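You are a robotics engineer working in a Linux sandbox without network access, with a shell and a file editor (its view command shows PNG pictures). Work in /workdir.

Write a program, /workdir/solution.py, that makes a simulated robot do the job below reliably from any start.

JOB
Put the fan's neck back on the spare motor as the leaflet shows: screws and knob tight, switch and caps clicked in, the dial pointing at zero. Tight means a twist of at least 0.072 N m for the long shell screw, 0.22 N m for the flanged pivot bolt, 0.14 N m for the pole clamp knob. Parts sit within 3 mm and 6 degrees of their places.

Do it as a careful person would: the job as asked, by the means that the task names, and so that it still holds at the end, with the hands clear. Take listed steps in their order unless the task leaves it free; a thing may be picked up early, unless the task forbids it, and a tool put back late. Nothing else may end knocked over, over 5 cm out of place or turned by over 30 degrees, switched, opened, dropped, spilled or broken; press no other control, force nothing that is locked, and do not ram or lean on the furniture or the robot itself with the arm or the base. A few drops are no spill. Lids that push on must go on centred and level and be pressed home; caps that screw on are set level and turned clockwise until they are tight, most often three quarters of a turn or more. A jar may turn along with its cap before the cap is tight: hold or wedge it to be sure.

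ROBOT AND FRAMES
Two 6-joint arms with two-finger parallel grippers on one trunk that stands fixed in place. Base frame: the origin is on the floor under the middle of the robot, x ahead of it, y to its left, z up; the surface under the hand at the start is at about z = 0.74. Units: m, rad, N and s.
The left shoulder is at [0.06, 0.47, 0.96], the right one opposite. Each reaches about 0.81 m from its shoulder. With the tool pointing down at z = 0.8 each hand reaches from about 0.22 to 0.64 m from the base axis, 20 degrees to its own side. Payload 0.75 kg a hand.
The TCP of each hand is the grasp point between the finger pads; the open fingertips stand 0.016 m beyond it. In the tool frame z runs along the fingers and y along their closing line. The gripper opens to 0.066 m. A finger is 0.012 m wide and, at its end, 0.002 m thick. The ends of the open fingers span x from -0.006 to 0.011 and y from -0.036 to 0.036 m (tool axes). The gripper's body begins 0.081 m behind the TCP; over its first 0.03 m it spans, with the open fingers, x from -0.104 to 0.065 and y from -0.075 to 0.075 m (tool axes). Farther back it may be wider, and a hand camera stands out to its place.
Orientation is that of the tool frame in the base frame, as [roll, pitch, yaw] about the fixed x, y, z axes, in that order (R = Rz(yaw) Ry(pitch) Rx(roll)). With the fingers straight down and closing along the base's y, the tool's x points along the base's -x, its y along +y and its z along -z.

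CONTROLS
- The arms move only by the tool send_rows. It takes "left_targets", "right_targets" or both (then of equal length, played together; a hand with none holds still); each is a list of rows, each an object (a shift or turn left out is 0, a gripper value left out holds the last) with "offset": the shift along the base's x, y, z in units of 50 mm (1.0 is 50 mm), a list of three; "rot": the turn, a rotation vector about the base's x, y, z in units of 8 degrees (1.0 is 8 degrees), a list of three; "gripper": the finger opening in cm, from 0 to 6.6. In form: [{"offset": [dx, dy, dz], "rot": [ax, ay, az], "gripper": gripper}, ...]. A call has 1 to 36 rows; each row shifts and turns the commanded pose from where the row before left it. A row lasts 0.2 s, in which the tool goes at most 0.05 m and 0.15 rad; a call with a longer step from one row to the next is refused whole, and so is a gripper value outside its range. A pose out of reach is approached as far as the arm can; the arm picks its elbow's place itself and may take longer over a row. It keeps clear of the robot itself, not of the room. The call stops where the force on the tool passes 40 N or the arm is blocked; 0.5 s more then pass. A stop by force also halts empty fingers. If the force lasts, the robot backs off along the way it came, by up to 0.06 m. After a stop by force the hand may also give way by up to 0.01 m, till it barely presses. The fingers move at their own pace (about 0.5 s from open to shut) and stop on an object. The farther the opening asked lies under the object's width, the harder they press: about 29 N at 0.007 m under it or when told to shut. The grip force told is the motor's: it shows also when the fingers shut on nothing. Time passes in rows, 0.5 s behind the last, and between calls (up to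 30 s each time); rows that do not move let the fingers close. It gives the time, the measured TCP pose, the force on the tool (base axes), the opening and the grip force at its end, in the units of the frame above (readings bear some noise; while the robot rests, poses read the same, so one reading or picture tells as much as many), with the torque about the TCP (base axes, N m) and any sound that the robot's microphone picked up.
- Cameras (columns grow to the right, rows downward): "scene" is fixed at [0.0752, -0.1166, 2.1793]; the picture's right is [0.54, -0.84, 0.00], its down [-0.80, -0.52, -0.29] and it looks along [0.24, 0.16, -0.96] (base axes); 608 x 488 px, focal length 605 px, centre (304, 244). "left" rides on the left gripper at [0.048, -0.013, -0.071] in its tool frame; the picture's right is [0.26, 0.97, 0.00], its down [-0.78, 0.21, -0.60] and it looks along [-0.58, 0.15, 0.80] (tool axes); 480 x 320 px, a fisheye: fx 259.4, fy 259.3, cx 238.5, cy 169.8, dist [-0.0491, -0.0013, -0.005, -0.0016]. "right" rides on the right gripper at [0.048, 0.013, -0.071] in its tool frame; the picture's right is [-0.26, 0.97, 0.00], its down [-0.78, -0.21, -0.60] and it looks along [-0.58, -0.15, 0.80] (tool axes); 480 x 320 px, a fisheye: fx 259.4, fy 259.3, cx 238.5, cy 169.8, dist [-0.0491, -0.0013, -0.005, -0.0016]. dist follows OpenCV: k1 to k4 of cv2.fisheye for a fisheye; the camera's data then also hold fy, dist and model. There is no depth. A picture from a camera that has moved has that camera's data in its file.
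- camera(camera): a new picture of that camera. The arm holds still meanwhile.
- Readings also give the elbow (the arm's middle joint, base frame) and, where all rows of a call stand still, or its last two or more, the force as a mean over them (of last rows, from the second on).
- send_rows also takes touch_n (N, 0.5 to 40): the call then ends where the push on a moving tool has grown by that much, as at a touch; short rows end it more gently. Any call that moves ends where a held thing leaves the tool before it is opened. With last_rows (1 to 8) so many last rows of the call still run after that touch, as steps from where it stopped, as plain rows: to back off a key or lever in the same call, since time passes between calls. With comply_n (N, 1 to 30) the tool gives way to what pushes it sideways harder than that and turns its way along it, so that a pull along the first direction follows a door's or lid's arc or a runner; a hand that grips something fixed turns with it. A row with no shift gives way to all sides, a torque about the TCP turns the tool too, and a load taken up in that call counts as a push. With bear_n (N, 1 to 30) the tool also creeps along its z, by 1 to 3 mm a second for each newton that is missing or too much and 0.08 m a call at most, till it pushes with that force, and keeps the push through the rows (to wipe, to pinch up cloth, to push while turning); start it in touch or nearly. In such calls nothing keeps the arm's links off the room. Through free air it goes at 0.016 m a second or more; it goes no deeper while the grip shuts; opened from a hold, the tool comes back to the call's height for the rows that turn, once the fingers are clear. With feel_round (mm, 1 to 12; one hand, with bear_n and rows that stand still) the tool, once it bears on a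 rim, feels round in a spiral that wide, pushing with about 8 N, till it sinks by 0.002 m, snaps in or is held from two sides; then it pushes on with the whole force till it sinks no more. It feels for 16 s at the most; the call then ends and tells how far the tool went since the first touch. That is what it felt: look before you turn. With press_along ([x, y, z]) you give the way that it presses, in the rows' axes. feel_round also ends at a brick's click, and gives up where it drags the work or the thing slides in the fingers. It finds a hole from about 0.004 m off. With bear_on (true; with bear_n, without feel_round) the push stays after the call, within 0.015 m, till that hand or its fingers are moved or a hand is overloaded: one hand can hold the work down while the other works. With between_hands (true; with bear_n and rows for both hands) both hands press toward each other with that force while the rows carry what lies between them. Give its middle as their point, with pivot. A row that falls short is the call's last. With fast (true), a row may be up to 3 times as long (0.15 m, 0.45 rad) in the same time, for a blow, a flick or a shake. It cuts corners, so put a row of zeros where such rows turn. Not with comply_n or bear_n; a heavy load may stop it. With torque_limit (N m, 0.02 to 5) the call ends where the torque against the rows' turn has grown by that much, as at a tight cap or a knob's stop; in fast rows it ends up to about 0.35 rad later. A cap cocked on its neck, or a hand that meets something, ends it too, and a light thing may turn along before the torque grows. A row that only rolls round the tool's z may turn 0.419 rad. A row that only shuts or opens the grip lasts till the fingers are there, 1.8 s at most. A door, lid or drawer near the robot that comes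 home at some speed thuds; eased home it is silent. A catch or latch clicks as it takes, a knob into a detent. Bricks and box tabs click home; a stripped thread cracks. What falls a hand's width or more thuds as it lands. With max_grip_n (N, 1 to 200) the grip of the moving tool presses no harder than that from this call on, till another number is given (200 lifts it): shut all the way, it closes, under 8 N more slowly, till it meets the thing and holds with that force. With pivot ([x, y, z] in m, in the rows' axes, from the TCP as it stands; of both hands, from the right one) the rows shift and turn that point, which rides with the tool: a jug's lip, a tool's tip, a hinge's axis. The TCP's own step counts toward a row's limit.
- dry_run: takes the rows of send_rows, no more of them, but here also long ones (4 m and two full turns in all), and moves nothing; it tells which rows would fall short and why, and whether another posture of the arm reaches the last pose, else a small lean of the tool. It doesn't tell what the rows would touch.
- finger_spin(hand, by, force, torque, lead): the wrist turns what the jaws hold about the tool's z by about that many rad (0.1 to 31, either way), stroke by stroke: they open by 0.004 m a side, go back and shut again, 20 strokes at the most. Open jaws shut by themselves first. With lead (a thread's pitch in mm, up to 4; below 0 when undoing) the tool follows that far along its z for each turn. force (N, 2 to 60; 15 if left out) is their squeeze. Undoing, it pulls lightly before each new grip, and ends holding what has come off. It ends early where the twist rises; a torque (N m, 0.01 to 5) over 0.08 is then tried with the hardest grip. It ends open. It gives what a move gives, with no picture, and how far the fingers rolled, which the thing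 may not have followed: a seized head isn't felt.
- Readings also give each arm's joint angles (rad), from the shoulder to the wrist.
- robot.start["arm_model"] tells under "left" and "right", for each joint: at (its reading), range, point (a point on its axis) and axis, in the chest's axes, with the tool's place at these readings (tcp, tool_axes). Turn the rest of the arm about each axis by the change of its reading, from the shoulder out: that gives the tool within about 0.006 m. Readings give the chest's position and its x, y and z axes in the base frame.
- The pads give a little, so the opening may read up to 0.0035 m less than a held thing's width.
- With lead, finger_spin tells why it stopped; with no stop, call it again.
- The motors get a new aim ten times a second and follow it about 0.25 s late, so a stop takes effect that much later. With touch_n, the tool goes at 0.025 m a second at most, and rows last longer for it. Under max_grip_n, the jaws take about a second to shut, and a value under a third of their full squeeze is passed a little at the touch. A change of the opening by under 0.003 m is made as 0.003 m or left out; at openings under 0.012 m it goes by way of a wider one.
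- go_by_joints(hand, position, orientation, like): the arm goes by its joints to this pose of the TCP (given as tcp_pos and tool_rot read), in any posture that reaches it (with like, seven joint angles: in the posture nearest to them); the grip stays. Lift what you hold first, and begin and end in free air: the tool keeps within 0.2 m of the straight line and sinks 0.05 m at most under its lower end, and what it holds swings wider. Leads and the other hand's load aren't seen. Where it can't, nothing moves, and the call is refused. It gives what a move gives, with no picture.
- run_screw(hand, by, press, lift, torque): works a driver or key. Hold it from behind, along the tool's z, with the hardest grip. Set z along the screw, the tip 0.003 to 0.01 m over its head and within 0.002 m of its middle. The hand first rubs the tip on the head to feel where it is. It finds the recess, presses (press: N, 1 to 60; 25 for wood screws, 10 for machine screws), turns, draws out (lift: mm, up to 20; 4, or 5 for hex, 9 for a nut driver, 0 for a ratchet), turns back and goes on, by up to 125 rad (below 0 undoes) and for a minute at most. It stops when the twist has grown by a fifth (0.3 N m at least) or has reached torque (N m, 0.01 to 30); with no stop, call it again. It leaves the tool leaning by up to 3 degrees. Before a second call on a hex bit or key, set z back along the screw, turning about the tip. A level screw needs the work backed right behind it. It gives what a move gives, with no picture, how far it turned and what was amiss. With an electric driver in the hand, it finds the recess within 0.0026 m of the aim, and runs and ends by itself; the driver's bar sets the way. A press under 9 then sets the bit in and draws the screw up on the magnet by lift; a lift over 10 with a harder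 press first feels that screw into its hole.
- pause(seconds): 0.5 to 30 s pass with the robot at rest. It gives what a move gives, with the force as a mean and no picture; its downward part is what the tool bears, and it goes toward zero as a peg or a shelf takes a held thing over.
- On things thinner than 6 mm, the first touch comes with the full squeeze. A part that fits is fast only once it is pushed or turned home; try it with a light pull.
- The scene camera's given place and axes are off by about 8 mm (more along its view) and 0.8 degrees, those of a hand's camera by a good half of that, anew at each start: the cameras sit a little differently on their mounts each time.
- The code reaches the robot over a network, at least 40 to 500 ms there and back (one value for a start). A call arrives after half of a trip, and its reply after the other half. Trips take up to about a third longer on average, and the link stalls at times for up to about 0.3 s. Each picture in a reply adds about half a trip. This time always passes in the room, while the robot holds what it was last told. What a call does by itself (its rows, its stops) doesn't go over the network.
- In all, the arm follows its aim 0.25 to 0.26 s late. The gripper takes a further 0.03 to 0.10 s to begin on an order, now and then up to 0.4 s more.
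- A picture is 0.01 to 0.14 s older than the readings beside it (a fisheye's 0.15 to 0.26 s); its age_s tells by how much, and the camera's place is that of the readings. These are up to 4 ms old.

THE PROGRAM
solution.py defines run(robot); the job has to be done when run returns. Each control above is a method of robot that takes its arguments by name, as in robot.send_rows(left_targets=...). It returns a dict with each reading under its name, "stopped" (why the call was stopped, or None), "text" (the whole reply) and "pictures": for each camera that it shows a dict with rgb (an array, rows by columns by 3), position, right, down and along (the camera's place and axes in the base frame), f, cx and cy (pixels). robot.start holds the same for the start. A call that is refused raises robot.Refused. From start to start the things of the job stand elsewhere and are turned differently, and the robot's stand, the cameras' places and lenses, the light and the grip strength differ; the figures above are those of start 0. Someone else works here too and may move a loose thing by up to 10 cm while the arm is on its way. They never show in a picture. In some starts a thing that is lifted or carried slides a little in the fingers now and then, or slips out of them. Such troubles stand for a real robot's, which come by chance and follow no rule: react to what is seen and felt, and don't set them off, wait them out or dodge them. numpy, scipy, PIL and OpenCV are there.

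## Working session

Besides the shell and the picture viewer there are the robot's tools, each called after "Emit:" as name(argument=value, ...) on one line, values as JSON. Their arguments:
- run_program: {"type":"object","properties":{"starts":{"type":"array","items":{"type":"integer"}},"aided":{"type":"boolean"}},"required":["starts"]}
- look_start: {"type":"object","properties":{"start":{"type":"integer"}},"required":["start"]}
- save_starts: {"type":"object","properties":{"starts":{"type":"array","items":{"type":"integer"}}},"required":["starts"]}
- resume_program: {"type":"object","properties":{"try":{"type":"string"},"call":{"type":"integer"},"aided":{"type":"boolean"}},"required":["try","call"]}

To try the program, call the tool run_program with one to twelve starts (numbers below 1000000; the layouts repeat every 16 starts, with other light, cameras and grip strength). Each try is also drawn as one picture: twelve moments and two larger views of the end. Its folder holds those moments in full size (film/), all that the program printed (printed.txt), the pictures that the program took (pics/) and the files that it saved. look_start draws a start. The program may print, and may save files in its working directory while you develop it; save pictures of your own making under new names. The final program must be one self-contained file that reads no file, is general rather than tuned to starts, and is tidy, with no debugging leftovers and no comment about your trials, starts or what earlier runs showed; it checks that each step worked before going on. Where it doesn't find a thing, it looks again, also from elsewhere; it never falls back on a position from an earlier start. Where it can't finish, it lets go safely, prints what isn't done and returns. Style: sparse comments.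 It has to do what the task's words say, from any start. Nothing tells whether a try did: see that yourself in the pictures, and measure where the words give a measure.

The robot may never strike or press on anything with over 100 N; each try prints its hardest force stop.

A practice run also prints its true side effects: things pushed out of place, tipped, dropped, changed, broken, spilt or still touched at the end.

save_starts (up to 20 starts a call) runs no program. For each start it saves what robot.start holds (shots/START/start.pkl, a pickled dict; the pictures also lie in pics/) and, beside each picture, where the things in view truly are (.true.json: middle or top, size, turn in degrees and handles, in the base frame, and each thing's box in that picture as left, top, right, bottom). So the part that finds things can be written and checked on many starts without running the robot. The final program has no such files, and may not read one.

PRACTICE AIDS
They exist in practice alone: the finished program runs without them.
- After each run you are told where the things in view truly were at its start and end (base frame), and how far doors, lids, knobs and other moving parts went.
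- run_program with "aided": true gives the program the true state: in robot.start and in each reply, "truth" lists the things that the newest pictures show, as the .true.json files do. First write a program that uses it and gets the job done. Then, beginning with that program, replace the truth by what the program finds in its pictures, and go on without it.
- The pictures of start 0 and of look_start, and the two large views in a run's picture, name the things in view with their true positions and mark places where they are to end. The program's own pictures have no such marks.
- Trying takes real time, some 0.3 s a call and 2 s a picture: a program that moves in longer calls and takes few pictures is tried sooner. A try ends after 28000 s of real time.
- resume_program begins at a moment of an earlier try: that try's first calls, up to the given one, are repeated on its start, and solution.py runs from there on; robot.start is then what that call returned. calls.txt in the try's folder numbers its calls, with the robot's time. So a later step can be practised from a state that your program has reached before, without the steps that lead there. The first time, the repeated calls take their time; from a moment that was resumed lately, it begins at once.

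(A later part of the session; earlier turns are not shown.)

```bash
cd /workdir; cat src/c_vision.py src/b_shapes.py
```

```text
# ---------------------------------------------------------------- pictures

GAMMA = 2.2
BINS = 8
DRAWS = np.random.default_rng(0).standard_normal((1500, 6))
DRAWS[0] = 0
WIDE_SEARCH = dict(blurs=(8, 4, 2, 1), reaches=(5, 3, 2, 1.5))


def frame_of(data):
    U, _, V = np.linalg.svd(np.array([data["right"], data["down"], data["along"]]).T)
    return pose(data["position"], U @ V)


class Picture:
    """A fisheye picture. T is the camera's pose; blockers are shapes that ride with it."""

    def __init__(self, data):
        self.rgb = np.ascontiguousarray(data["rgb"])
        self.f, self.c, self.k = np.array([data["f"], data["fy"]]), np.array([data["cx"], data["cy"]]), data["dist"]
        self.T = frame_of(data)
        self.light = cv2.GaussianBlur(cv2.LUT(self.rgb, (np.arange(256, dtype="f4") / 255) ** GAMMA), (0, 0), 0.6)
        self.size = np.array(self.rgb.shape[1::-1])
        self.blockers, self.maps = [], {}

    def stretch(self, theta):
        u, k = np.minimum(theta, 1.35) ** 2, self.k
        return 1 + u * (k[0] + u * (k[1] + u * (k[2] + u * k[3])))

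    def project(self, X):
        r = np.hypot(X[..., 0], X[..., 1]) + 1e-12
        theta = np.arctan2(r, X[..., 2])
        return X[..., :2] * (theta * self.stretch(theta) / r)[..., None] * self.f + self.c

    def rays(self, uv):
        m = (np.asarray(uv, float) - self.c) / self.f
        theta = r = np.linalg.norm(m, axis=-1, keepdims=True) + 1e-12
        for _ in range(10):
            theta = r / self.stretch(theta)
        return np.concatenate([m / r * np.sin(theta), np.cos(theta)], -1)

    def inside(self, uv, margin=3):
        return ((uv > margin) & (uv < self.size - 1 - margin)).all(-1) & (((uv - self.c) ** 2).sum(-1) < self.f[0] ** 2)

    def flow(self, X):
        """How the pixels of points move with a twist given in the camera's frame."""
        G = np.stack([self.project(X + e * 1e-6) - self.project(X - e * 1e-6) for e in np.eye(3)], -1) / 2e-6
        return np.concatenate([G, np.cross(X[:, None], G)], -1)

    def edge_map(self, blur):
        """Edge strength, 0 to 255, for each direction of the gradient."""
        if 0 not in self.maps:
            image = cv2.GaussianBlur(self.rgb.astype("f4"), (0, 0), 0.7)
            gx, gy = cv2.Scharr(image, -1, 1, 0, scale=1 / 32), cv2.Scharr(image, -1, 0, 1, scale=1 / 32)
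            ones = np.ones((1, 3), "f4")
            power, phase = cv2.cartToPolar(cv2.transform(gx * gx - gy * gy, ones), cv2.transform(2 * gx * gy, ones))
            strength = power / (power + 20 + 0.7 * cv2.blur(power, (7, 7)))
            turns = np.arange(BINS, dtype="f4") * np.float32(2 * np.pi / BINS)
            self.maps[0] = np.array([(255 * strength * np.maximum(0, np.cos(phase - a)) ** 2).astype("u1") for a in turns])
        if blur not in self.maps:
            disc = cv2.getStructuringElement(cv2.MORPH_ELLIPSE, (2 * blur + 1,) * 2)
            self.maps[blur] = np.array([cv2.GaussianBlur(cv2.dilate(m, disc), (0, 0), 0.8 * blur) for m in self.maps[0]])
        return self.maps[blur]

    def support(self, uv, normals, blur):
        """Edge strength under pixels (..., n, 2) whose edges have the given normals (n, 2)."""
        bins = np.round(np.arctan2(normals[..., 1], normals[..., 0]) * BINS / np.pi).astype(np.int32) % BINS
        u, v = (np.clip(uv[..., i] + 0.5, 0, self.size[i] - 1).astype(np.int32) for i in (0, 1))
        return self.edge_map(blur).take((bins * self.size[1] + v) * self.size[0] + u)

    def match(self, uv, normals, reach):
        """The offset of the likeliest edge along each normal, and how clear it is."""
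        offsets = np.arange(-reach - 1, reach + 1.01, 0.5)
        along = normals[:, None, ::-1] * [1, -1]
        line_ = uv[:, None] + offsets[:, None] * normals[:, None]
        a, b, c = (cv2.remap(self.light, (line_ + s * along).astype("f4"), None, cv2.INTER_CUBIC, borderMode=cv2.BORDER_REPLICATE)
                   for s in (-1, 0, 1))
        mean = (a + b + c) / 3
        change = mean[:, 2:] - mean[:, :-2]
        across, aside = np.linalg.norm(change, axis=-1), np.linalg.norm(c - a, axis=-1)[:, 2:-2] / 2
        shown = np.linalg.norm(change * (np.maximum(mean[:, 1:-1], 0) + 0.003) ** (1 / GAMMA - 1), axis=-1)[:, 1:-1] * 255 / GAMMA
        before, here, after = across[:, :-2], across[:, 1:-1], across[:, 2:]
        merit = ((here > before) & (here >= after) & (here > 2 * aside) & (shown > 3)) * np.sqrt(shown)
        best = np.arange(len(uv)), (merit * np.exp(-0.85 * (offsets[2:-2] / reach) ** 2)).argmax(1)
        bend = np.minimum(before[best] - 2 * here[best] + after[best], -1e-7)
        clear = (merit[best] > 0) * shown[best] / (shown[best] + 10)
        return np.where(clear > 0, offsets[2:-2][best[1]] + 0.25 * (before[best] - after[best]) / bend, 0), clear

    def hidden(self, X, others):
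        """Which points (camera frame) lie behind one of the others, given as (shape, pose in the room)."""
        depth, rays, out = np.linalg.norm(X, axis=1), unit(X), np.zeros(len(X), bool)
        for shape, C in self.blockers + [(s, inv(self.T) @ T) for s, T in others]:
            middle = apply(C, shape.middle)
            nearest = np.clip(rays @ middle, 0, depth)[:, None] * rays
            ids = np.flatnonzero(~out & (((nearest - middle) ** 2).sum(1) < shape.radius ** 2))
            if len(ids):
                out[ids] = shape.hit(inv(C)[:3, 3], rays[ids] @ C[:3, :3]) < depth[ids] - 0.5 * MM
        return out

    def depth_map(self, backdrop, others):
        """How far each pixel sees, or zero where it doesn't end on the backdrop."""
        u, v = np.meshgrid(*(np.arange(1.5, n, 4) for n in self.size))
        rays = self.rays(np.stack([u.ravel(), v.ravel()], 1))
        seen = [(s, inv(self.T) @ T) for s, T in [backdrop, *others]] + self.blockers
        depths = np.array([shape.hit(inv(C)[:3, 3], rays @ C[:3, :3]) for shape, C in seen], "f4")
        depth = np.where(depths[0] < depths.min(0) + 2 * MM, depths[0], 0).reshape(u.shape)
        depth = cv2.erode(depth, cv2.getStructuringElement(cv2.MORPH_CROSS, (3, 3)))
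        return cv2.resize(depth, tuple(self.size.tolist()), interpolation=cv2.INTER_NEAREST)

    def pixels(self, points, depth):
        """Which points of the room show, their pixels as indices, and how far off they are."""
        X = apply(inv(self.T).astype("f4"), points.astype("f4"))
        far = np.sqrt((X * X).sum(1))
        ids = np.flatnonzero((far < 0.5) & (X[:, 2] > 0.5 * far))
        uv = self.project(X[ids])
        u, v = np.clip(uv + 0.5, 0, self.size - 1).astype(int).T
        shown = self.inside(uv) & (depth[v, u] > far[ids] - 6 * MM)
        return ids[shown], (v[shown], u[shown]), far[ids[shown]]

    def tints(self, bare):
        """For each pixel how unlike wood it is, how red and how bright, given pixels that mostly show the bare table."""
        r, g, b = cv2.split(cv2.GaussianBlur(GAMMA * np.log(self.rgb.astype("f4") + 4), (0, 0), 0.7))
        warm, blue, bright = (v - np.median(v[bare]) for v in (r - g, b - g, g))
        grey, red = blue - 0.6 * warm, warm + 0.6 * blue
        return np.dstack([np.clip(np.maximum((grey - 0.08) / 0.4, (red - 0.07) / 0.2), 0, 1), red, bright])

    def visible(self, shape, T, others, apart=2.0):
        """Edge samples of a shape at pose T that this picture can show, some pixels apart."""
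        C = inv(self.T) @ T
        eye = inv(C)[:3, 3]
        edges = shape.edges(eye)
        X = apply(C, edges[:, :3])
        uv = self.project(X)
        length = np.linalg.norm(self.project(X + edges[:, 3:] @ C[:3, :3].T * MM) - uv, axis=1)
        ids = np.flatnonzero((np.diff(np.floor(np.cumsum(np.r_[0, np.minimum(length / apart, 1)]))) > 0) & self.inside(uv))
        ids = ids[~self.hidden(X[ids], others)]
        if len(ids):
            ids = ids[shape.hit(eye, unit(edges[ids, :3] - eye)) > np.linalg.norm(X[ids], axis=1) - 0.1 * MM]
        return edges[ids]

    def trace(self, edges, T):
        """Pixels and normals of edge samples, and the pixels' flow with a twist in the shape's own frame."""
        C = inv(self.T) @ T
        X = apply(C, edges[:, :3])
        uv = self.project(X)
        tangents = unit(self.project(X + edges[:, 3:] @ C[:3, :3].T * 1e-5) - uv)
        return uv, tangents[:, ::-1] * [1, -1], self.flow(X) @ adjoint(C)


class Fit:
    """Lays a shape on the edges in pictures, starting from pose T with covariance cov in the shape's frame."""

    def __init__(self, shape, T, cov, pictures, others, blurs=(1,), reaches=(3, 2, 1.5)):
        self.T, self.information, self.score, self.count = T, np.zeros((6, 6)), 0.0, 0
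        values, vectors = np.linalg.eigh(cov)
        root = vectors * np.sqrt(np.maximum(values, 0))
        views = self.views(shape, pictures, others)
        for stage, blur in enumerate(blurs if views else ()):
            self.search(views, root * 0.45 ** stage, blur, 0.004 * (stage == 0))
        if views and max(np.abs(p.trace(e[:1], T)[0] - p.trace(e[:1], self.T)[0]).max() for p, e in views) > 3:
            views = self.views(shape, pictures, others)
        for reach in reaches if views else ():
            self.descend(views, reach, T, cov)

    def views(self, shape, pictures, others):
        found = [(p, p.visible(shape, self.T, others)) for p in pictures]
        return [(p, edges) for p, edges in found if len(edges) > 5]

    def search(self, views, root, blur, penalty):
        twists = (DRAWS @ root.T).astype("f4")
        every = 1 + sum(len(edges) for _, edges in views) // 300
        total, count = 0, 0
        for picture, edges in views:
            uv, normals, flow = picture.trace(edges[::every], self.T)
            tried = (twists @ flow.reshape(-1, 6).T.astype("f4")).reshape(len(twists), -1, 2) + uv.astype("f4")
            total, count = total + picture.support(tried, normals, blur).sum(1), count + len(uv)
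        self.T = self.T @ exp(twists[np.argmax(total / (255 * count) - penalty * (DRAWS ** 2).sum(1))].astype(float))

    def descend(self, views, reach, start, cov):
        rows = []
        for picture, edges in views:
            uv, normals, flow = picture.trace(edges, self.T)
            rows.append(np.c_[np.einsum("ni,nij->nj", normals, flow), np.stack(picture.match(uv, normals, reach), 1)])
        rows = np.vstack(rows)
        J, offset, clear = rows[:, :6], rows[:, 6], rows[:, 7]
        back, step = log(inv(self.T) @ start), np.zeros(6)
        for _ in range(4):
            weight = clear / (1 + ((offset - J @ step) / (0.3 * reach)) ** 2)
            self.information = J.T @ (J * weight[:, None])
            step = back + np.linalg.solve(np.eye(6) + cov @ self.information, cov @ J.T @ (weight * (offset - J @ back)))
        self.T, self.count = self.T @ exp(step), len(rows)
        self.score = float(np.mean(clear * (np.abs(offset - J @ step) < 0.8)))


# ---------------------------------------------------------------- what the things look like

# In the cradle's frame, whose origin lies on the table under the pivot post.
TOP = (-290, 385), (-900, 625)
SCREW_HOLES = dict(screw1=shift(45.2, -172, 4), screw2=shift(45.2, -200, 4))
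KNOB_HOLE = shift(45.2, -263.7, 15.6)
DRIVER_HOLE = shift(10.8, -358, 6) @ turn(EZ, 12)


def lying(z):
    """Lays a lathe's axis along x at height z; its own x then points down."""
    return shift(z=z) @ turn(EY, 90)


def cradle_shape():
    plate, seat, cheek, gap, side, step, saddle = 9.4, 55.8, 71.9, 19.9, 33.0, 40.1, (-167.4, -145.7)
    solids = [
        box((-175.3, step), 91.0, (0, plate)),
        box((step, 181.0), (-71.6, 87.4), (0, plate)),
        box((-99.5, -44.5), 59.0, (plate, 45.4)),
        box(saddle, 2 * gap, (plate, seat), False),
        box(saddle, (gap, side), (plate, cheek)),
        box(saddle, (-side, -gap), (plate, cheek)),
        box((-13.5, 13.1), 30.8, (plate, 48.5)),
    ]
    marks = [circle(3.7, plate + 0.3, x, y) for x in (-129.6, 20.5) for y in (-37.9, 37.9)]
    marks += [line((x, -gap, seat), (x, gap, seat)) for x in saddle]
    return Shape(solids, marks)


def motor_shape():
    under, lug_top, mount, axis = 48.5, 57.7, 26.4, shift(115, 0, 75.5) @ turn(EX, 90)
    section = [(a * x, b * z) for a in (1, -1) for b in (1, -1) for x, z in ((1, 0.38), (0.82, 0.82), (0.38, 1))]
    return Shape([
        tube(18.8, under, lug_top),
        box((10.0, mount), 28.0, (under, lug_top), False),
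        tube(7.3, lug_top, 79.2, 3.2),
        box((mount, 51.5), (-33.2, 28.8), (47.9, 102.2)),
        Hull([(115 + r * x, y, 75.5 + r * z) for x, z in section for y, r in ((-63, 66), (58, 60), (82, 44))], False),
        tube(20, 60, 82, place=axis, drawn=False),
        tube(3, 60, 142, place=axis, drawn=False),
        box((170, 205), (15, 55), (55, 95), False),
    ])


def stands_shape():
    rack_top, block_top, tray, rail, rails, seat_top = 26.1, 70.0, 5.8, 6.4, (-172.0, -127.3), 12.2
    solids = [
        box((28.2, 62.1), (-284.6, -154.9), (0, rack_top)),
        box((-13.7, 35.9), (-382.9, -333.4), (0, block_top)),
        box((-183.5, -116.2), (-154.7, -95.3), (0, tray)),
        box(rails, (-140.8, -135.6), (tray, rail)),
        box(rails, (-114.0, -108.8), (tray, rail)),
        box((-139.7, -109.6), (-374.7, -344.7), (0, seat_top)),
        box((-208.4, -191.0), (-319.7, -280.2), (0, 8.8)),
    ]
    row = 45.2
    marks = [circle(3.1, rack_top, row, -229.7), circle(3.0, rack_top, row, -263.7),
             circle(4.0, block_top, 11.1, -358.1), circle(5.5, seat_top, -124.6, -359.8)]
    return Shape(solids, marks)


def surroundings_shape():
    """The walls, and the other fan with its propeller and leaflet."""
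    return Shape([
        box((-500, 500), (645, 800), (0, 900), False),
        box((385, 500), (-1300, 800), (0, 900), False),
        tube(105, 0, 36, place=shift(-142, -746), drawn=False),
        box((-290, 200), (-1300, -905), (0, 450), False),
        Hull([(x, y, z) for y in (-1100, -675) for x, z in ((175, 0), (310, 270), (385, 270), (385, 0))], False),
    ])


def driver_shape():
    handle = [(0, 99.5), (4.6, 99.6), (8, 100.5), (10.6, 102.5), (12.6, 105.5), (13.1, 110.5), (12.2, 116.5), (12, 122.5), (13.2, 130.4),
              (15, 140.2), (15.8, 150), (16.1, 165), (16.1, 194), (14.4, 199), (10.7, 202), (3.8, 204), (0, 204.1)]
    return Shape([Lathe([(0, 0), (0.8, 0), (3, 4), (3, 100), (0, 100)]), Squarish(handle, 2.7, (126, 188.3))])


def hand_shape():
    """A hand that holds the screwdriver."""
    fingers = [Hull(s.corners / MM + [0, 14 * side, 0], False) for side in (1, -1) for s in finger_shape(side, 1.5).solids]
    boxes = ((38, 68), 60, (-100, -63)), ((-35, 35), 154, (-115, -81)), ((-108, 0), 60, (-135, -81)), (78, 78, (-240, -100))
    return Shape(fingers + [box(*sides, False) for sides in boxes])


def leaflet_shape():
    return Shape([Hull([(x, y, z) for y in (-210, 210) for x, z in ((-96.5, 0), (35, 266), (96.5, 266), (96.5, 0))])])


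def lower_shape():
    rim, floor, outer, inner, top, eye, lobe = 29.9, 9.5, 48.8, 45.8, 29.5, 71.7, 17.9
    end, pipe, bore, post, under, fence = -107.3, 19.5, 16.5, 35.1, 20.5, 14.9
    bowl = Lathe([(0, 0), (33.2, 0), (44.4, 12), (outer, 24), (outer, rim), (inner, rim), (44, 20), (39.1, floor), (0, floor)])
    lip, lip_end = 13.0, end + 2
    trough = Lathe([(lip, end), (pipe, end), (pipe, -44), (bore, -44), (bore, lip_end), (lip, lip_end)], lying(rim), 1)
    thick, thin, hole, shoulder, post_top = 5.2, 4.4, 2.2, rim, 33.4
    posts = [Lathe([(hole, floor), (thick, floor), (thick, shoulder), (thin, shoulder), (thin, post_top), (hole, post_top)],
                   shift(y=y)) for y in (-post, post)]
    web = 12.9
    solids = [bowl, trough, tube(lobe, under, top, 8.4, shift(eye)), box((46, eye - 12), 2 * web, (under, top), False)]
    marks = [line((47, y, top), (eye - 13, y, top)) for y in (-web, web)]
    wall, square, apart, length, width = 0.9, 15.3, 26.6, 8.0, 17.5
    for x, a, b in ((-apart, length, width), (0, square, square), (apart, length, width)):
        for s in (1, -1):
            solids.append(box((x + s * a, x + s * (a + wall)), 2 * b, (floor, fence), False))
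            solids.append(box((x - a - wall, x + a + wall), (s * b, s * (b + wall)), (floor, fence), False))
        for w, z in ((0, floor), (0, fence), (wall, fence)):
            marks.append(outline([(x - a - w, -b - w, z), (x + a + w, -b - w, z), (x + a + w, b + w, z), (x - a - w, b + w, z)]))
    return Shape(solids + posts, marks)


def upper_shape():
    top, hole, end, pipe, post = 30.3, 3.9, -106.1, 19.4, 34.8
    dome = Lathe([(45, 0), (48, 0), (47.9, 8), (45.5, 15), (42.2, 21), (38.2, 26), (34, 28.5), (27, top), (hole, top),
                  (hole, 28), (27, 28), (40, 19)])
    trough = Lathe([(13, end), (pipe, end), (pipe, -42), (16, -42), (16, end + 2), (13, end + 2)], lying(0), -1)
    boss, bore, boss_top = 7.1, 3.2, 29.5
    solids = [tube(boss, 22, boss_top, bore, shift(y=y)) for y in (-post, post)]
    solids += [tube(8.3, 22, 36.4, 5.7, shift(31.0)), tube(7.2, 17, 31.0, 3.5, shift(-79.5))]
    return Shape([dome, trough] + solids)


def switch_shape():
    side, height = 27.5, 27.7
    return Shape([box(side, side, (0, height)), tube(1.5, height, 61.5)])


def dial_shape():
    deck = 12.6
    stripe = outline([(x, y, 23) for x, y in ((4.5, -1.4), (16, -1.4), (16, 1.4), (4.5, 1.4))])
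    return Shape([tube(17.0, 0, deck), box(32.7, 6.4, (deck, 22.9))], [stripe])


def bush_shape():
    neck, hole = 6.3, 3.2
    return Shape([tube(4.9, 0, neck, hole), tube(8.0, neck, 17.8, hole)])


def bolt_shape():
    return Shape([tube(2.3, 0, 23.8), tube(10.4, 23.8, 25.3), tube(4.7, 25.3, 29.3)])


def knob_shape():
    neck, under, top = 11.0, 16.2, 26.2
    marks = [outline([turn(EZ, 22.5 * i)[:3, 0] * (13.8, 15.9)[i % 2] + z * EZ for i in range(16)]) for z in (under, top)]
    return Shape([tube(2.4, 0, neck), tube(5.4, neck, under), tube(13.4, under, top, drawn=False)], marks)


def screw_shape():
    neck, head = 40.0, 4.4
    return Shape([tube(2.4, 0, neck), Lathe([(0, neck), (head, neck), (head, 42.9), (3.5, 43.9), (0, 43.9)])])


def ring_shape():
    return Shape([tube(18.8, 0, 8.1, 8.9)])


def washer_shape():
    return Shape([tube(13.8, 0, 4.1, 8.5)])


def cap_shape():
    r = 17.3
    return Shape([Lathe([(0, 0), (r, 0), (r, 11.8), (15.5, 14.0), (0, 14.0)])])


def capacitor_shape():
    return Shape([box(31.7, 13.6, (0, 29.7))])


def terminal_shape():
    return Shape([box(31.3, 13.4, (0, 23.7))])


def sleeve_shape():
    half = 26.5
    return Shape([tube(15.9, -half, half, 13.0)])


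def finger_shape(side, grow=0.0):
    """One finger in the tool's frame, with the jaws shut."""
    near, far, near_z, far_z, thick = 8.6, -3.4, 15.4, 15.3, 1.8
    tip_y, root_near, root_far, root_in, root_out, root_side = -0.2, 19.7, -9.0, 5.2, 26.0, 20.0
    blade = [(near, tip_y, near_z), (far, tip_y, far_z), (near, tip_y + thick, near_z), (far, tip_y + thick, far_z),
             (root_near, root_in, -41), (root_far, root_in, -41), (root_side, root_out, -41), (root_far, root_out, -41)]
    knuckle = [(x, y, z) for y in (4.5, 24.5) for x, z in ((-7, -41), (21, -40.5), (27, -45), (30, -53), (27, -66), (-11, -66))]
    solids = []
    for corners in (np.array(blade), np.array(knuckle)):
        corners = np.vstack([corners + np.array(c) * grow for c in itertools.product((-1, 1), repeat=3)]) if grow else corners
        solids.append(Hull(corners * [1, side, 1], drawn=not solids and not grow))
    return Shape(solids)
```

```bash
cd /workdir; cat src/h_search.py
```

```text
# ---------------------------------------------------------------- looking for things

HIGH_VIEWS = ((0.33, 0.20, -10, 15), (0.42, 0.36, -80, 10), (0.50, 0.22, -150, 25), (0.33, 0.06, 40, 10))


def pointing(T, pictures):
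    """The dial's pose, turned so that its x axis lies along the white stripe."""
    turns = spun(2, np.arange(0, 360, 3) * DEG)
    spokes = (T @ turns @ np.array([[r * MM, 0, 23 * MM, 1] for r in (6, 8, 10, 12, 14)]).T).transpose(0, 2, 1)[..., :3]
    brightness = np.zeros(len(turns))
    for picture in pictures:
        uv = picture.project(apply(inv(picture.T), spokes)).astype("f4")
        blue = cv2.remap(picture.rgb, uv, None, cv2.INTER_LINEAR)[..., 2].astype(float)
        brightness += np.median(blue - np.maximum(np.roll(blue, 7, 0), np.roll(blue, -7, 0)), 1)
    return T @ turns[brightness.argmax()]


def template(shape, rest):
    """Points in a resting shape, and points of free air beside it; thin limbs get more than their share."""
    step = np.clip(shape.radius / 20, 1.2 * MM, 2.5 * MM)
    corners = apply(rest, list(itertools.product(*zip(shape.low, shape.high))))
    plan = lattice(corners.min(0) - 9 * MM, corners.max(0) + 9 * MM, step) * [1, 1, 0]
    points = plan[:, :, None] + np.arange(step / 2, corners[:, 2].max(), step)[:, None] * EZ
    solid = shape.distance(apply(inv(rest), points)) < 0
    aside = ndimage.distance_transform_edt(~solid.any(2))[..., None] * step
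    beside = (aside > 3.5 * MM) & (ndimage.distance_transform_edt(~solid) * step < 7.5 * MM)
    bulk = ndimage.gaussian_filter(solid * 1.0, 4 * MM / step)
    order = np.random.default_rng(0).exponential(size=solid.shape) * np.where(solid, bulk, 1)
    return [points[where][order[where].argsort()[:int(4000 * shape.radius)]] for where in (solid, beside)]


@functools.cache
def templates(part):
    rests = [pose(apply(rest, part.shape.middle) * [-1, -1, 0]) @ rest for rest in part.rests]
    return [(rest, template(part.shape, rest)) for rest in rests]


class Volume:
    """Voxels over the table, with the share to which pictures show something there, its redness and its brightness."""

    STEP, LEVELS = 2.5 * MM, 30

    def __init__(self, ground, pictures, wood, things):
        self.ground, self.views = ground, []
        for picture in pictures:
            depth = picture.depth_map(wood, things)
            _, bare, far = picture.pixels(ground[::4, ::4].reshape(-1, 3), depth)
            if len(far) > 30:
                self.views.append((picture, depth, picture.tints(bare)))
        rough = self.sample(ground[::2, ::2, None] + np.array([3, 10, 20])[:, None] * MM * EZ)[..., 0].max(-1)
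        rough = cv2.resize(rough, None, fx=2, fy=2)[:ground.shape[0], :ground.shape[1]]
        near = ndimage.distance_transform_edt(rough < 0.2) * self.STEP + (ground[..., 2] > TABLE + 47 * MM)
        self.places = np.c_[np.argwhere(near < 10 * MM), ((ground[near < 10 * MM, 2] - TABLE) / self.STEP).round().astype(int)]
        feet = ground[near < 16 * MM] * [1, 1, 0] + TABLE * EZ
        self.voxels = np.zeros((*ground.shape[:2], self.LEVELS, 3), "f4")
        self.voxels[near < 16 * MM] = self.sample(feet[:, None] + (np.arange(self.LEVELS)[:, None] + 0.5) * self.STEP * EZ, 0.4)

    def sample(self, points, unseen=0.0):
        flat = points.reshape(-1, 3)
        sums, weights = np.zeros((len(flat), 3), "f4"), np.full(len(flat), 0.03, "f4")
        sums[:, 0] = weights * (1 - unseen) ** 2
        for picture, depth, tints in self.views:
            ids, pixels, far = picture.pixels(flat, depth)
            values, weight = tints[pixels], np.minimum(0.22 / far, 1) ** 3
            values[:, 0] = (1 - values[:, 0]) ** 2
            sums[ids] += values * weight[:, None]
            weights[ids] += weight
        sums /= weights[:, None]
        sums[:, 0] = 1 - np.sqrt(sums[:, 0])
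        return sums.reshape(points.shape)

    def merits(self, part, points):
        """For each place, how well a template laid there agrees with what shows."""
        strides = np.array([self.voxels.shape[1] * self.LEVELS, self.LEVELS, 1])
        voxels, places = self.voxels.reshape(-1, 3), (self.places @ strides)[:, None]
        inner, outer = (np.floor(p / self.STEP + [0.5, 0.5, 0]).astype(int) @ strides for p in points)
        first = voxels.take(places + inner[:16], 0, mode="clip").mean(1)
        merits = 1 / (1 + (((first[:, 1:] - part.colour) / [0.3, 1.5]) ** 2).sum(1) ** 2)
        likely = merits * first[:, 0] > 0.15
        inside, outside = (voxels.take(3 * (places[likely] + offsets), mode="clip").mean(1) for offsets in (inner, outer))
        merits[likely] *= inside - outside
        return merits * likely

    def guesses(self, part, count):
        """The likeliest poses of a part in each way that it can rest, each with its template."""
        for rest, points in templates(part) if len(self.places) else ():
            fold = part.fold if abs(rest[2, 2]) > 0.99 else 1
            yaws = np.arange(0, 360 / fold, 15 if part.shape.radius < 0.05 else 6)
            merits = np.array([self.merits(part, [apply(turn(EZ, yaw), p) for p in points]) for yaw in yaws])
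            least = max(0.1, 0.35 * merits.max())
            for _ in range(count):
                i, j = np.unravel_index(merits.argmax(), merits.shape)
                near = np.linalg.norm(self.places[:, :2] - self.places[j, :2], axis=1) * self.STEP < max(part.shape.radius, 22 * MM)
                for opposite in range(1 + (fold == 1)):
                    if opposite:
                        i, j = np.unravel_index((merits * near * (np.abs(wrap(yaws - yaws[i])) > 70)[:, None]).argmax(), merits.shape)
                    if merits[i, j] > least:
                        yield pose(self.ground[tuple(self.places[j, :2])]) @ turn(EZ, yaws[i]) @ rest, [apply(inv(rest), p) for p in points]
                merits[:, near] = 0

    def showing(self, point, count=4):
        """The pictures that show a point from nearest."""
        found = [p for p, depth, _ in self.views if len(p.pixels(point[None], depth)[0])]
        return sorted(found, key=lambda p: norm(p.T[:3, 3] - point))[:count]


class Search(Hands):
    def register(self, arm, pictures):
        """Finds the cradle in an arm's first pictures and calibrates the arm on it; tells whether they agree."""
        if self.bench.T is None:
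            guesses = [pose(p) for p in lattice((0.43, -0.02), (0.56, 0.41), 0.06).reshape(-1, 3)]
        else:
            guesses = [self.bench.T @ shift(x, y) for x, y in ((0, 0), (30, 0), (-30, 0), (0, 30), (0, -30))]
        for yaw in (0, -12, 12, -24, 24):
            fits = [(arm.compare(p, self.bench.shape, T @ turn(EZ, yaw), [], **WIDE_SEARCH), p) for p in pictures for T in guesses]
            fit, best = max(fits, key=lambda found: (found[0].score - 0.2) * found[0].count ** 0.5)
            note("register", fit.score, fit.count, np.array(sorted([f.score * 100 for f, _ in fits if f.count > 100])[::-1]))
            if fit.score > 0.3 and fit.count > 150:
                break
        else:
            return False
        first = self.bench.T is None
        if first:
            self.bench.T = pose([*fit.T[:2, 3], TABLE]) @ turn(EZ, heading(fit.T[:3, 0]))
        agreed = arm.learn(best, self.bench.T, fit) + sum(self.sight_bench(p) for p in pictures if p is not best)
        for _ in range(3 * first):
            self.bench.T = arm.recentre() @ self.bench.T
        self.driver.T = self.bench.T @ DRIVER_HOLE
        return agreed >= 3

    def volume(self, pictures, low, high):
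        return Volume(self.floor(lattice(low, high, Volume.STEP)), pictures, (self.wood, self.bench.T), self.things())

    def find_leaflet(self, pictures):
        """Slides the leaflet's foot about till it covers no wood and has wood before and beside it."""
        rough, self.leaflet.T = self.leaflet.T, None
        low = rough[:2, 3] - (0.2, 0.32)
        volume = self.volume(pictures, low, low + (0.36, 0.5))
        covered = volume.sample(volume.ground, 0.5)[..., 0]
        guesses = np.array([rough @ shift(x, y) @ turn(EZ, a) for x in range(-10, 150, 6) for y in range(-50, 70, 10) for a in range(-16, 17, 2)])
        merits = 0
        for sign, x, y in ((1, -90, -202), (-1, -103, -218)):
            points = np.vstack([line((x, y, 0), (x, 100, 0), 8), line((x, y, 0), (0, y, 0), 8)])[:, :3]
            cells = ((guesses[:, :2, :3] @ points.T + guesses[:, :2, 3:] - low[:, None]) / Volume.STEP).transpose(1, 0, 2)
            merits = merits + sign * ndimage.map_coordinates(covered, cells, order=0, cval=0.5).mean(1)
        note("leaflet", merits.max())
        self.leaflet.T, self.leaflet.sure = guesses[merits.argmax()] if merits.max() > 0.3 else rough, True

    def identify(self, parts, volume):
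        """Gives each of the parts the pose that the pictures bear out best, if any."""
        found = []
        for part in parts:
            guesses = list(volume.guesses(part, 3 + 12 // len(parts) if part.shape.radius < 0.05 else 3))
            if part is self.parts["knob"]:
                guesses += [(self.bench.T @ KNOB_HOLE @ turn(EZ, a), template(part.shape, np.eye(4))) for a in (0, 22)]
            for T, (inner, outer) in guesses:
                views = volume.showing(apply(T, part.shape.middle) + 8 * MM * EZ)
                if part is self.parts["dial"]:
                    T = pointing(T, views)
                fit = Fit(part.shape, T, part.doubt(T, (2.5, 2.5, 0.7), (0.7, 0.7, 10)), views, self.things(), (2, 1))
                if fit.count > 90 and fit.score > 0.17:
                    filled = volume.sample(apply(fit.T, np.vstack([inner, outer])), 0.4)[:, 0]
                    merit = filled[:len(inner)].mean() - filled[len(inner):].mean()
                    found.append(((fit.score - 0.12) * fit.count ** 0.3 + 2 * merit, part, fit, views))
        note("found", found)
        for worth, part, fit, views in sorted(found, key=lambda f: -f[0]):
            if part.T is None and worth > 1.25 and not self.clashes(part, fit.T):
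                leaning = Fit(part.shape, fit.T, part.doubt(fit.T, (1.5, 1.5, 2.5), (12, 12, 5)), views, self.things(), (2, 1, 1))
                part.T, part.sure = leaning.T if leaning.score > 1.2 * fit.score else fit.T, worth > 2.1

    def locate(self, pictures, low, high):
        """Looks in a patch of the table for all parts that have no pose: the big ones first, the faint steel ones last."""
        for wanted in ((WHITE,), (BLACK, GREY, RED, BROWN, ORANGE), (STEEL,)):
            parts, before = [], None
            while parts != before:
                before, parts = parts, [p for p in self.parts.values() if p.T is None and p.colour in wanted]
                if parts and parts != before:
                    self.identify(parts, self.volume(pictures, low, high))

    def find_screws(self, pictures):
        for key, hole in SCREW_HOLES.items():
            part, T = self.parts[key], self.bench.T @ hole
            if part.T is None:
                nearest = sorted(pictures, key=lambda p: norm(p.T[:3, 3] - T[:3, 3]))[:8]
                fit = Fit(part.shape, T, part.doubt(T, 0.7, 0.5), nearest, self.things())
                note("screw", fit.score, fit.count)
                if fit.score > 0.18 and fit.count > 30:
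                    part.T, part.sure = T, True

    def clashes(self, part, T):
        """Whether a part at that pose would share its place with another."""
        def covers(a, A, b, B):
            gap = apply(inv(A) @ B, b.middle) - a.middle
            return norm(gap) < 12 * MM or (np.abs(gap) < 0.4 * (a.high - a.low)).all()

        others = [(p.shape, p.T) for p in self.parts.values() if p.T is not None and p.shape.radius < 0.05]
        return any(covers(part.shape, T, *other) or covers(*other, part.shape, T) for other in others)

    def floor(self, points):
        """The points, moved up or down onto the table or the fixture that stands there."""
        local = apply(inv(self.bench.T), points.reshape(-1, 3)) * [1, 1, 0]
        origin = local.mean(0) + 8 * EZ
        rays = unit(local - origin)
        depth = np.minimum(self.bench.shape.hit(origin, rays), -8 / rays[:, 2])
        return apply(self.bench.T, origin + rays * depth[:, None]).reshape(points.shape)

    def viewpoints(self, low, high, count=220):
        """Pairs of an arm and joint values from which its camera can safely look down on a patch."""
        found = []
        for arm in self.arms:
            draws = self.random.uniform([*low - 0.06, TABLE + 0.08, -np.pi, -0.5, -0.45], [*high + 0.03, TABLE + 0.25, np.pi, 0.8, 0.45], (3000, 6))
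            tools = spun(2, draws[:, 3]) @ spun(1, draws[:, 4]) @ spun(0, draws[:, 5]) @ DOWN
            tools[:, :3, 3] = draws[:, :3]
            q = arm.joints(tools)
            q = q[arm.allows(q) & (arm.stretch(q) < REACH - 15 * MM) & (np.abs(q[:, 5]) < 2.6) & (np.abs(q[:, 3]) < 1)][:2 * count]
            if len(q):
                found += [(arm, v) for v in q[self.clearance(arm, q, WIDEST, self.things(), enough=30 * MM) > 29 * MM][:count]]
        return found

    def coverage(self, arm, q, cells, sharp):
        """How well a picture from there would show each of the cells: fully from the distance `sharp` or nearer."""
        picture = copy.copy(arm.lens)
        picture.q, picture.width, picture.blockers = q, WIDEST, []
        arm.place(picture)
        X, rays = apply(inv(picture.T), cells), cells - picture.T[:3, 3]
        distance = np.linalg.norm(X, axis=1)
        worth = np.minimum((sharp / distance) ** 2, 1) * -rays[:, 2] / distance * picture.inside(picture.project(X), 20) * (distance < 0.42)
        ids = np.flatnonzero(worth)
        for aside in (-6 * MM, 6 * MM):
            worth[ids] *= ~picture.hidden(X[ids] + aside * EX, self.things(self.leaflet))
        return worth

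    def tour(self, cells, need, count, sharp):
        """Takes pictures that between them show the cells in need, and lessens the need by what they show."""
        pool = self.viewpoints(cells[need > 0, :2].min(0), cells[need > 0, :2].max(0))
        worths = np.array([self.coverage(arm, q, cells, sharp) for arm, q in pool])
        eyes = np.array([arm.eye(q)[:3, 3] for arm, q in pool])
        chosen, fresh, pictures = [], np.ones(len(pool)), []
        for _ in range(min(count, len(pool))):
            best = int(((worths @ need + 1e-6) * fresh).argmax())
            chosen.append(pool[best])
            need *= 1 - 0.7 * worths[best]
            fresh = np.minimum(fresh, np.linalg.norm(eyes - eyes[best], axis=1) / 0.1)
        while chosen:
            chosen.sort(key=lambda view: (view[0] is not self.busy, np.abs(view[1] - view[0].q) @ [3, 3, 3, 1, 1, 1]))
            arm, q = chosen.pop(0)
            try:
                self.go(arm, arm.true(q), WIDEST)
            except Trouble as trouble:
                note("TROUBLE", trouble)
            pictures.append(self.look(arm))
        for picture in pictures:
            picture.arm.place(picture)
        return pictures

    def patch(self, middle, size):
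        """The corners of a square about a point, cut to the part of the table where things can lie, and cells on it."""
        corners = apply(self.bench.T, np.array([[TOP[0][0], -620, 0], [230, 540, 0]]) * MM)[:, :2]
        middle = np.clip(middle[:2], *corners)
        low, high = np.clip([middle - size, middle + size], *corners)
        cells = self.floor(lattice(low, high, 0.01 + 0.01 * min(size, 0.6))).reshape(-1, 3)
        return low, high, cells[cells[:, 2] < TABLE + 47 * MM] + 8 * MM * EZ

    def seek(self, wanted, middle, size, count, pictures=()):
        """Looks over a patch till the wanted parts are found, then more closely at whatever else shows there."""
        low, high, cells = self.patch(middle, size)
        need = np.exp(-(np.linalg.norm(cells - middle, axis=1) / size) ** 2)
        pictures = [*pictures, *self.tour(cells, need, count, 0.25)]
        if not self.leaflet.sure:
            self.find_leaflet(pictures)
        for again in (True, True, False):
            for picture in pictures:
                picture.arm.place(picture)
            self.find_screws(pictures)
            self.locate(pictures, low, high)
            doubtful = [part for part in wanted if part.T is None or not part.sure]
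            if not again or not doubtful:
                break
            if all(part.T is not None for part in doubtful):
                spots = np.array([apply(part.T, part.shape.middle) + 5 * MM * EZ for part in doubtful])
                pictures += self.tour(spots, np.ones(len(spots)), 1 + len(spots), 0.14)
                for part in doubtful:
                    part.T = None
                self.locate(pictures, low, high)
                if all(part.T is not None for part in doubtful):
                    break
            unexplained = self.volume(pictures, low, high).voxels[..., 0].max(2)
            index = ((cells[:, :2] - low) / Volume.STEP).T
            need += ndimage.map_coordinates(ndimage.maximum_filter(unexplained, 5), index, order=0) > 0.45
            pictures += self.tour(cells, need, 2 + count // 3, 0.18)
        return all(part.T is not None for part in wanted)

    def regain(self, part):
        """Finds a part that has been moved or dropped, and checks on its loose neighbours."""
        middle = apply(self.bench.T if part.T is None else part.T, part.shape.middle)
        for size, count in ((0.14, 3), (0.3, 6), (1.2, 14)):
            low, high, _ = self.patch(middle, size)
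            before = {p: p.T for p in self.parts.values()
                      if p is part or p.T is not None and not p.fitted and np.all((p.T[:2, 3] > low + 0.03) & (p.T[:2, 3] < high - 0.03))}
            for p in before:
                p.T = None
            found = self.seek([part], middle, size, count)
            for p, T in before.items():
                if p.T is None:
                    p.T = T
            if found:
                return
        raise Trouble(f"the {part.name} can't be found")

    def survey(self):
        """Calibrates both arms on the cradle and finds all parts."""
        for arm in self.arms:
            arm.jump(self.parked(arm))
        pictures = self.calibrate(self.arms[0], 1) + self.calibrate(self.arms[1], -1)
        self.leaflet.T = self.bench.T @ shift(140, 340)
        self.seek(list(self.parts.values()), apply(self.bench.T, [-0.08, -0.15, 0]), 0.75, 14, pictures)

    def calibrate(self, arm, side):
        known = self.bench.T
        for aside in (0, -0.05, 0.05):
            pictures = []
            for x, y, yaw, lean in HIGH_VIEWS:
                self.go(arm, pose([x, side * (y + aside), TABLE + 0.28]) @ turn(EZ, side * yaw + 400 * aside) @ turn(EY, lean) @ DOWN, WIDEST)
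                pictures.append(arm.picture())
                note("fingers", arm.sight_fingers(pictures[-1]).score)
            for picture in pictures:
                arm.place(picture)
            if self.register(arm, pictures):
                return pictures
            arm.forget()
            self.bench.T = known
        raise Trouble("the cradle with the motor can't be found")
```

```bash
cd /workdir; ls runs | tail -12; dev/L 033_start68 700 800 | cut -c1-260; cat dev/s9.py dev/lib.py
```

```text
027_start52
028_start52
029_start52
030_start52
031_start52
032_start64
032_start65
032_start66
032_start67
032_start68
032_start77
033_start68
521 700s STEP twirled real 453 cpu 2
525 705s refine upper shell n 375 score 0.42 moved 1.4,-1.0,-0.1 -0.3,0.1,-0.5 est-true 0.9,-1.4,0.9 tilt 0/0 yaw -3/-91.0
530 710s stroke q5 -2.63 w 7.6 Fz 1 -0.2,0.8,2.4 tw -0.05 [0.438, 0.296, 0.832] -81.00
538 722s stroke q5 -2.63 w 7.6 Fz -0 -0.1,0.6,1.8 tw -0.05 [0.438, 0.296, 0.832] -24.00
544 733s stroke q5 -2.62 w 7.8 Fz -0 1.3,-0.6,1.1 tw -0.03 [0.439, 0.295, 0.831] 33.00
551 745s stroke q5 -2.62 w 7.8 Fz 0 0.7,-0.9,1.1 tw -0.01 [0.439, 0.294, 0.83] 91.00
558 757s stroke q5 -2.61 w 7.6 Fz -1 0.6,-0.3,0.1 tw -0.06 [0.439, 0.294, 0.83] 153.00
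564 768s stroke q5 -2.62 w 7.6 Fz -1 -0.1,0.0,-0.4 tw -0.05 [0.439, 0.294, 0.829] -150.00
572 781s stroke q5 -2.60 w 7.3 Fz 0 -0.2,1.1,-0.8 tw -0.03 [0.439, 0.294, 0.828] -91.00
578 786s stroke q5 -1.41 w 7.8 Fz 0 1.1,1.7,-0.8 tw 0.10 [0.437, 0.295, 0.828] -157.00 0 4 10 -4 5 11 10 9
582 790s STEP twirled real 546 cpu 2
587 799s refine screwdriver n 257 score 0.58 moved -1.4,0.3,0.8 0.9,-0.1,-2.0 est-true 0.4,-2.8,0.8 tilt 1/86 yaw 8/83.0
595 806s gripped -0.1,0.1,-0.7 rot -0.1,0.4,-0.1 F -17.9,-8.4,5.3 w 25.4 z 116.7
612 820s grasp screwdriver n 361 score 0.66 moved -0.2,0.4,-0.0 0.3,-1.2,0.0 est-true 0.0,-3.3,1.1 tilt 1/86 yaw 8/75.0 0.66 0.67
615 824s grasp screwdriver n 365 score 0.55 moved -0.0,0.0,-0.4 -0.3,-0.5,-0.3 est-true 1.4,-2.7,1.1 tilt 1/87 yaw 35/101.0 0.55 0.59
618 829s refine screwdriver n 311 score 0.50 moved 1.2,-1.2,-2.1 -0.8,0.5,0.9 est-true 2.7,-3.8,-0.0 tilt 1/87 yaw 36/103.0
626 837s gripped -0.4,0.4,-0.7 rot 0.3,0.0,-0.2 F 0.7,-2.4,-0.3 w 29.7 z 216.2
629 840s grasp screwdriver n 441 score 0.55 moved 0.1,0.4,-0.8 0.6,-0.1,-0.2 est-true 2.7,-3.5,0.2 tilt 1/87 yaw 36/104.0 0.55 0.55
629 840s STEP wield real 577 cpu 3
634 850s grasp screwdriver n 443 score 0.61 moved -0.0,0.0,-0.1 0.0,0.0,-0.7 est-true 3.6,4.2,0.4 tilt 0/86 yaw 142/-125.0 0.61 0.61
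634 850s refine upper shell n 275 score 0.55 moved -1.6,-1.5,-0.1 -0.1,0.1,0.7 est-true 0.4,0.0,0.9 tilt 0/0 yaw -3/-90.0
643 858s stroke q5 -1.22 w 29.7 Fz 11 0.4,1.5,-1.4 tw -0.02 [0.437, 0.365, 0.827] -66.00 -1 -1 153
651 863s stroke q5 -0.15 w 29.7 Fz 9 1.1,1.8,-2.5 tw 0.26 [0.437, 0.365, 0.827] -93.00 0 4 12 18 15 18 20 26 25
657 869s grasp screwdriver n 442 score 0.59 moved 0.2,0.2,0.2 0.3,-0.3,0.1 est-true 3.0,3.7,1.2 tilt 1/87 yaw 132/-133.0 0.59 0.59
657 869s refine upper shell n 261 score 0.67 moved -0.6,1.0,0.0 0.1,-0.0,-0.2 est-true -0.2,-1.0,0.9 tilt 0/0 yaw -3/-90.0
673 882s stroke q5 -1.21 w 29.7 Fz 8 1.4,-2.5,1.4 tw -0.01 [0.437, 0.294, 0.828] -157.00 -2 -1 153
683 889s stroke q5 1.27 w 29.7 Fz 12 -0.7,-4.0,0.8 tw 0.09 [0.437, 0.294, 0.828] -165.00 0 4 2 6 7 9 6 6 6 9 9
689 898s grasp screwdriver n 443 score 0.56 moved 0.3,0.3,0.1 0.4,-0.4,0.0 est-true 3.9,3.3,0.4 tilt 1/88 yaw 132/-123.0 0.56 0.56
689 898s refine upper shell n 278 score 0.65 moved 0.5,0.2,-0.1 0.0,-0.2,0.1 est-true 0.3,-0.7,0.9 tilt 0/0 yaw -3/-90.0
696 904s stroke q5 -1.21 w 29.7 Fz 8 1.0,0.1,-0.9 tw -0.04 [0.437, 0.295, 0.828] -165.00 -3 -1 153
708 912s stroke q5 1.41 w 29.7 Fz 9 -0.2,-0.6,-2.3 tw 0.09 [0.437, 0.295, 0.828] 70.00 0 6 11 7 14 12 8 7 9 4 9 9 8
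714 922s grasp screwdriver n 437 score 0.56 moved 0.4,0.1,0.0 0.1,-0.4,0.1 est-true 4.2,3.2,1.2 tilt 2/88 yaw 132/-130.0 0.56 0.56
714 922s refine upper shell n 268 score 0.67 moved 0.0,0.2,0.0 -0.1,-0.0,-0.7 est-true 0.3,-1.6,0.9 tilt 0/0 yaw -3/-91.0
720 927s stroke q5 -1.21 w 29.7 Fz 8 1.7,1.9,-1.2 tw -0.03 [0.437, 0.296, 0.828] 69.00 -5 -2 153
731 935s stroke q5 1.40 w 29.7 Fz 2 -0.9,1.3,-2.6 tw 0.07 [0.437, 0.296, 0.828] -12.00 0 5 9 7 6 11 9 4 8 5 7 4
737 944s grasp screwdriver n 436 score 0.63 moved 0.3,0.2,0.1 0.4,-0.4,-0.5 est-true 3.8,3.2,1.2 tilt 2/88 yaw 132/-117.0 0.63 0.62
737 944s refine upper shell n 256 score 0.64 moved -0.0,0.2,0.0 0.0,-0.0,-0.3 est-true 0.3,-1.3,0.9 tilt 0/0 yaw -3/-91.0
748 953s stroke q5 -1.22 w 29.7 Fz 10 1.4,1.7,-1.5 tw 0.01 [0.437, 0.296, 0.827] -12.00 -6 -2 153
761 962s stroke q5 1.32 w 29.7 Fz 9 -0.2,0.2,-3.1 tw 0.21 [0.437, 0.296, 0.827] -97.00 0 6 7 10 7 4 8 6 10 17 17 20 21 27
764 964s STEP stow real 749 cpu 5
767 968s grasp screwdriver n 434 score 0.58 moved 0.2,-0.0,0.0 -0.2,-0.2,0.1 est-true 3.0,-4.0,0.3 tilt 1/87 yaw 35/98.0 0.58 0.59
770 973s refine screwdriver n 325 score 0.54 moved 0.3,-0.1,1.0 -0.1,-0.2,-0.5 est-true 2.2,-3.1,1.3 tilt 2/87 yaw 35/98.0
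771 975s refused it found no way there; nothing moved
772 976s refused it found no way there; nothing moved
774 978s gripped -1.1,-0.1,0.1 rot 0.0,0.1,0.1 F 6.7,5.8,-0.2 w 25.4 z 174.5
777 981s grasp screwdriver n 364 score 0.46 moved -0.4,0.3,-0.4 -0.0,-0.4,-0.8 est-true 1.1,-2.3,-0.1 tilt 2/87 yaw 34/96.0 0.46 0.48
782 990s grasp screwdriver n 364 score 0.71 moved 0.1,-0.2,0.6 0.6,0.5,0.3 est-true 0.7,-3.2,1.3 tilt 1/87 yaw 10/105.0 0.71 0.72
787 995s gripped -0.1,-0.6,66.4 rot -0.0,-0.2,0.3 F 13.5,5.8,-0.7 w 25.4 z 182.4
795 1006s inserted -0.4,-0.2,2.4 rot -0.2,-0.3,0.4 F 2.3,1.6,4.1 w 25.4 z 118.4
798 1008s refine screwdriver n 269 score 0.61 moved 0.1,-5.4,1.2 1.7,-0.2,-0.3 est-true 2.1,-7.3,1.2 tilt 2/85 yaw 9/86.0
798 1008s RESULT screw2 est-true 7.6,10.2,1.8 tilt 0/13 yaw -3/-100.0
798 1008s STEP end real 782 cpu 6
# s9.py run a b : per call tip position rel. bench, joints, force
from lib import *
job,P=world(sys.argv[1]); a,b=map(int,sys.argv[2:4]); q0=None
for n,name,k,r in calls(sys.argv[1]):
    if a<=n<=b and 'clock' in r:
        arm=job.arms['right_targets' in k or k.get('hand')=='right']; arm.read(r); q0=arm.q if q0 is None else q0
        print(n,name[:2],'%.0f'%r['clock'],(apply(inv(job.bench.T)@arm.tool,TIP)*1e3).round(1),((arm.q-q0)*1e3).round().astype(int),'F',arm.force.round().astype(int),'Tz %.2f w %.1f'%(arm.torque[2],arm.width*1e3),r['stopped'] or '')
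import glob,re,sys,time,pickle,json,os
sys.path.insert(0,'/workdir/dev')
def source(): return re.sub(r'~(?=-?\d)','',''.join(open(f).read() for f in sorted(glob.glob('/workdir/src/[a-y]_*.py'))))
open('/tmp/built.py','w').write(source()); exec(compile(source(),'/tmp/built.py','exec'))
def note(*a): pass
from tl import ld,tagged,grid,lab,show
np.set_printoptions(linewidth=220,suppress=True,precision=2)
class Stub:
    class Refused(Exception): pass
    def __init__(s,start): s.start=start; s.next=None
    def camera(s,camera): return {'pictures':{camera:s.next}}
def replay(arm,d):
    arm.robot.next=d; arm.width=d['read'][arm.side+'_width']; return arm.picture()
def overlay(p,items,k=2,crop=None,size=None,others=()):
    uv=[p.trace(p.visible(sh,T,[it for j,it in enumerate(items) if j!=i]+list(others),1.5 if k>4 else 3),T)[0] for i,(sh,T) in enumerate(items)]
    uv=np.vstack(uv) if uv else np.zeros((0,2))
    H,W=p.rgb.shape[:2]; c=np.array([(W-1)/2,(H-1)/2]) if crop is None else np.array(crop); size=size or (int(W*k),int(H*k))
    M=np.array([[-k,0,size[0]/2+k*c[0]],[0,-k,size[1]/2+k*c[1]]],float)
    im=cv2.warpAffine(p.rgb[:,:,::-1].copy(),M,size,flags=cv2.INTER_CUBIC)
    for q in uv@M[:,:2].T+M[:,2]: cv2.circle(im,tuple(np.round(q*8).astype(int)),6,(255,255,0),-1,cv2.LINE_AA,3)
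    return im
exec(open('/workdir/dev/aid.py').read())
def shot(s):
    d=pickle.load(open(f'/workdir/shots/{s}/start.pkl','rb')); T={}
    for k in ('scene','left','right'):
        for t in json.load(open(f'/workdir/shots/{s}/pics/000_{k}.true.json'))['things']: T[t['name']]=t
    return d,list(T.values())
def calls(run):
    f=open(glob.glob('/workdir/runs/'+run)[0]+'/calls.pkl','rb'); L=[]
    try:
        while True: L.append(pickle.load(f))
    except (EOFError,pickle.UnpicklingError): return L
def world(run,key='end'):
    """Job with the calibration of a snapshot, and all pictures of the run by call number."""
    d=glob.glob('/workdir/runs/'+run)[0]; S=pickle.load(open(f'{d}/state_{key}.pkl','rb')); job=Job(Stub(S['start'])); job.bench.T=S['bench']
    for k,v in S['parts'].items(): job.parts[k].T,job.parts[k].sure,job.parts[k].fitted=(*v,False)[:3]
    job.leaflet.T=S.get('leaflet'); job.driver.T=S.get('driver',job.bench.T@DRIVER_HOLE); job.truth=S.get('truth')
    for a,x in zip(job.arms,S['arms']): a.__dict__.update(x)
    P={}
    for n,name,k,r in calls(run):
        if name=='camera' and k['camera']!='scene':
            a=job.arms[k['camera']=='right']; a.read(last); a.robot.next=r['pictures'][a.side]; P[n]=a.picture(); P[n].truth=r.get('truth')
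        elif 'clock' in r: last=r
    return job,P
def zoom(p,X,k,size=(700,700),items=(),others=()): return overlay(p,list(items),k,p.project(apply(inv(p.T),np.array(X))),size,others)
def rec(s):
    job,P=world(f'02[12]_start{s}'); job.truth=pickle.load(open(glob.glob(f'/workdir/runs/02[12]_start{s}')[0]+'/state_end.pkl','rb'))['truth']; return job,list(P.values())
```

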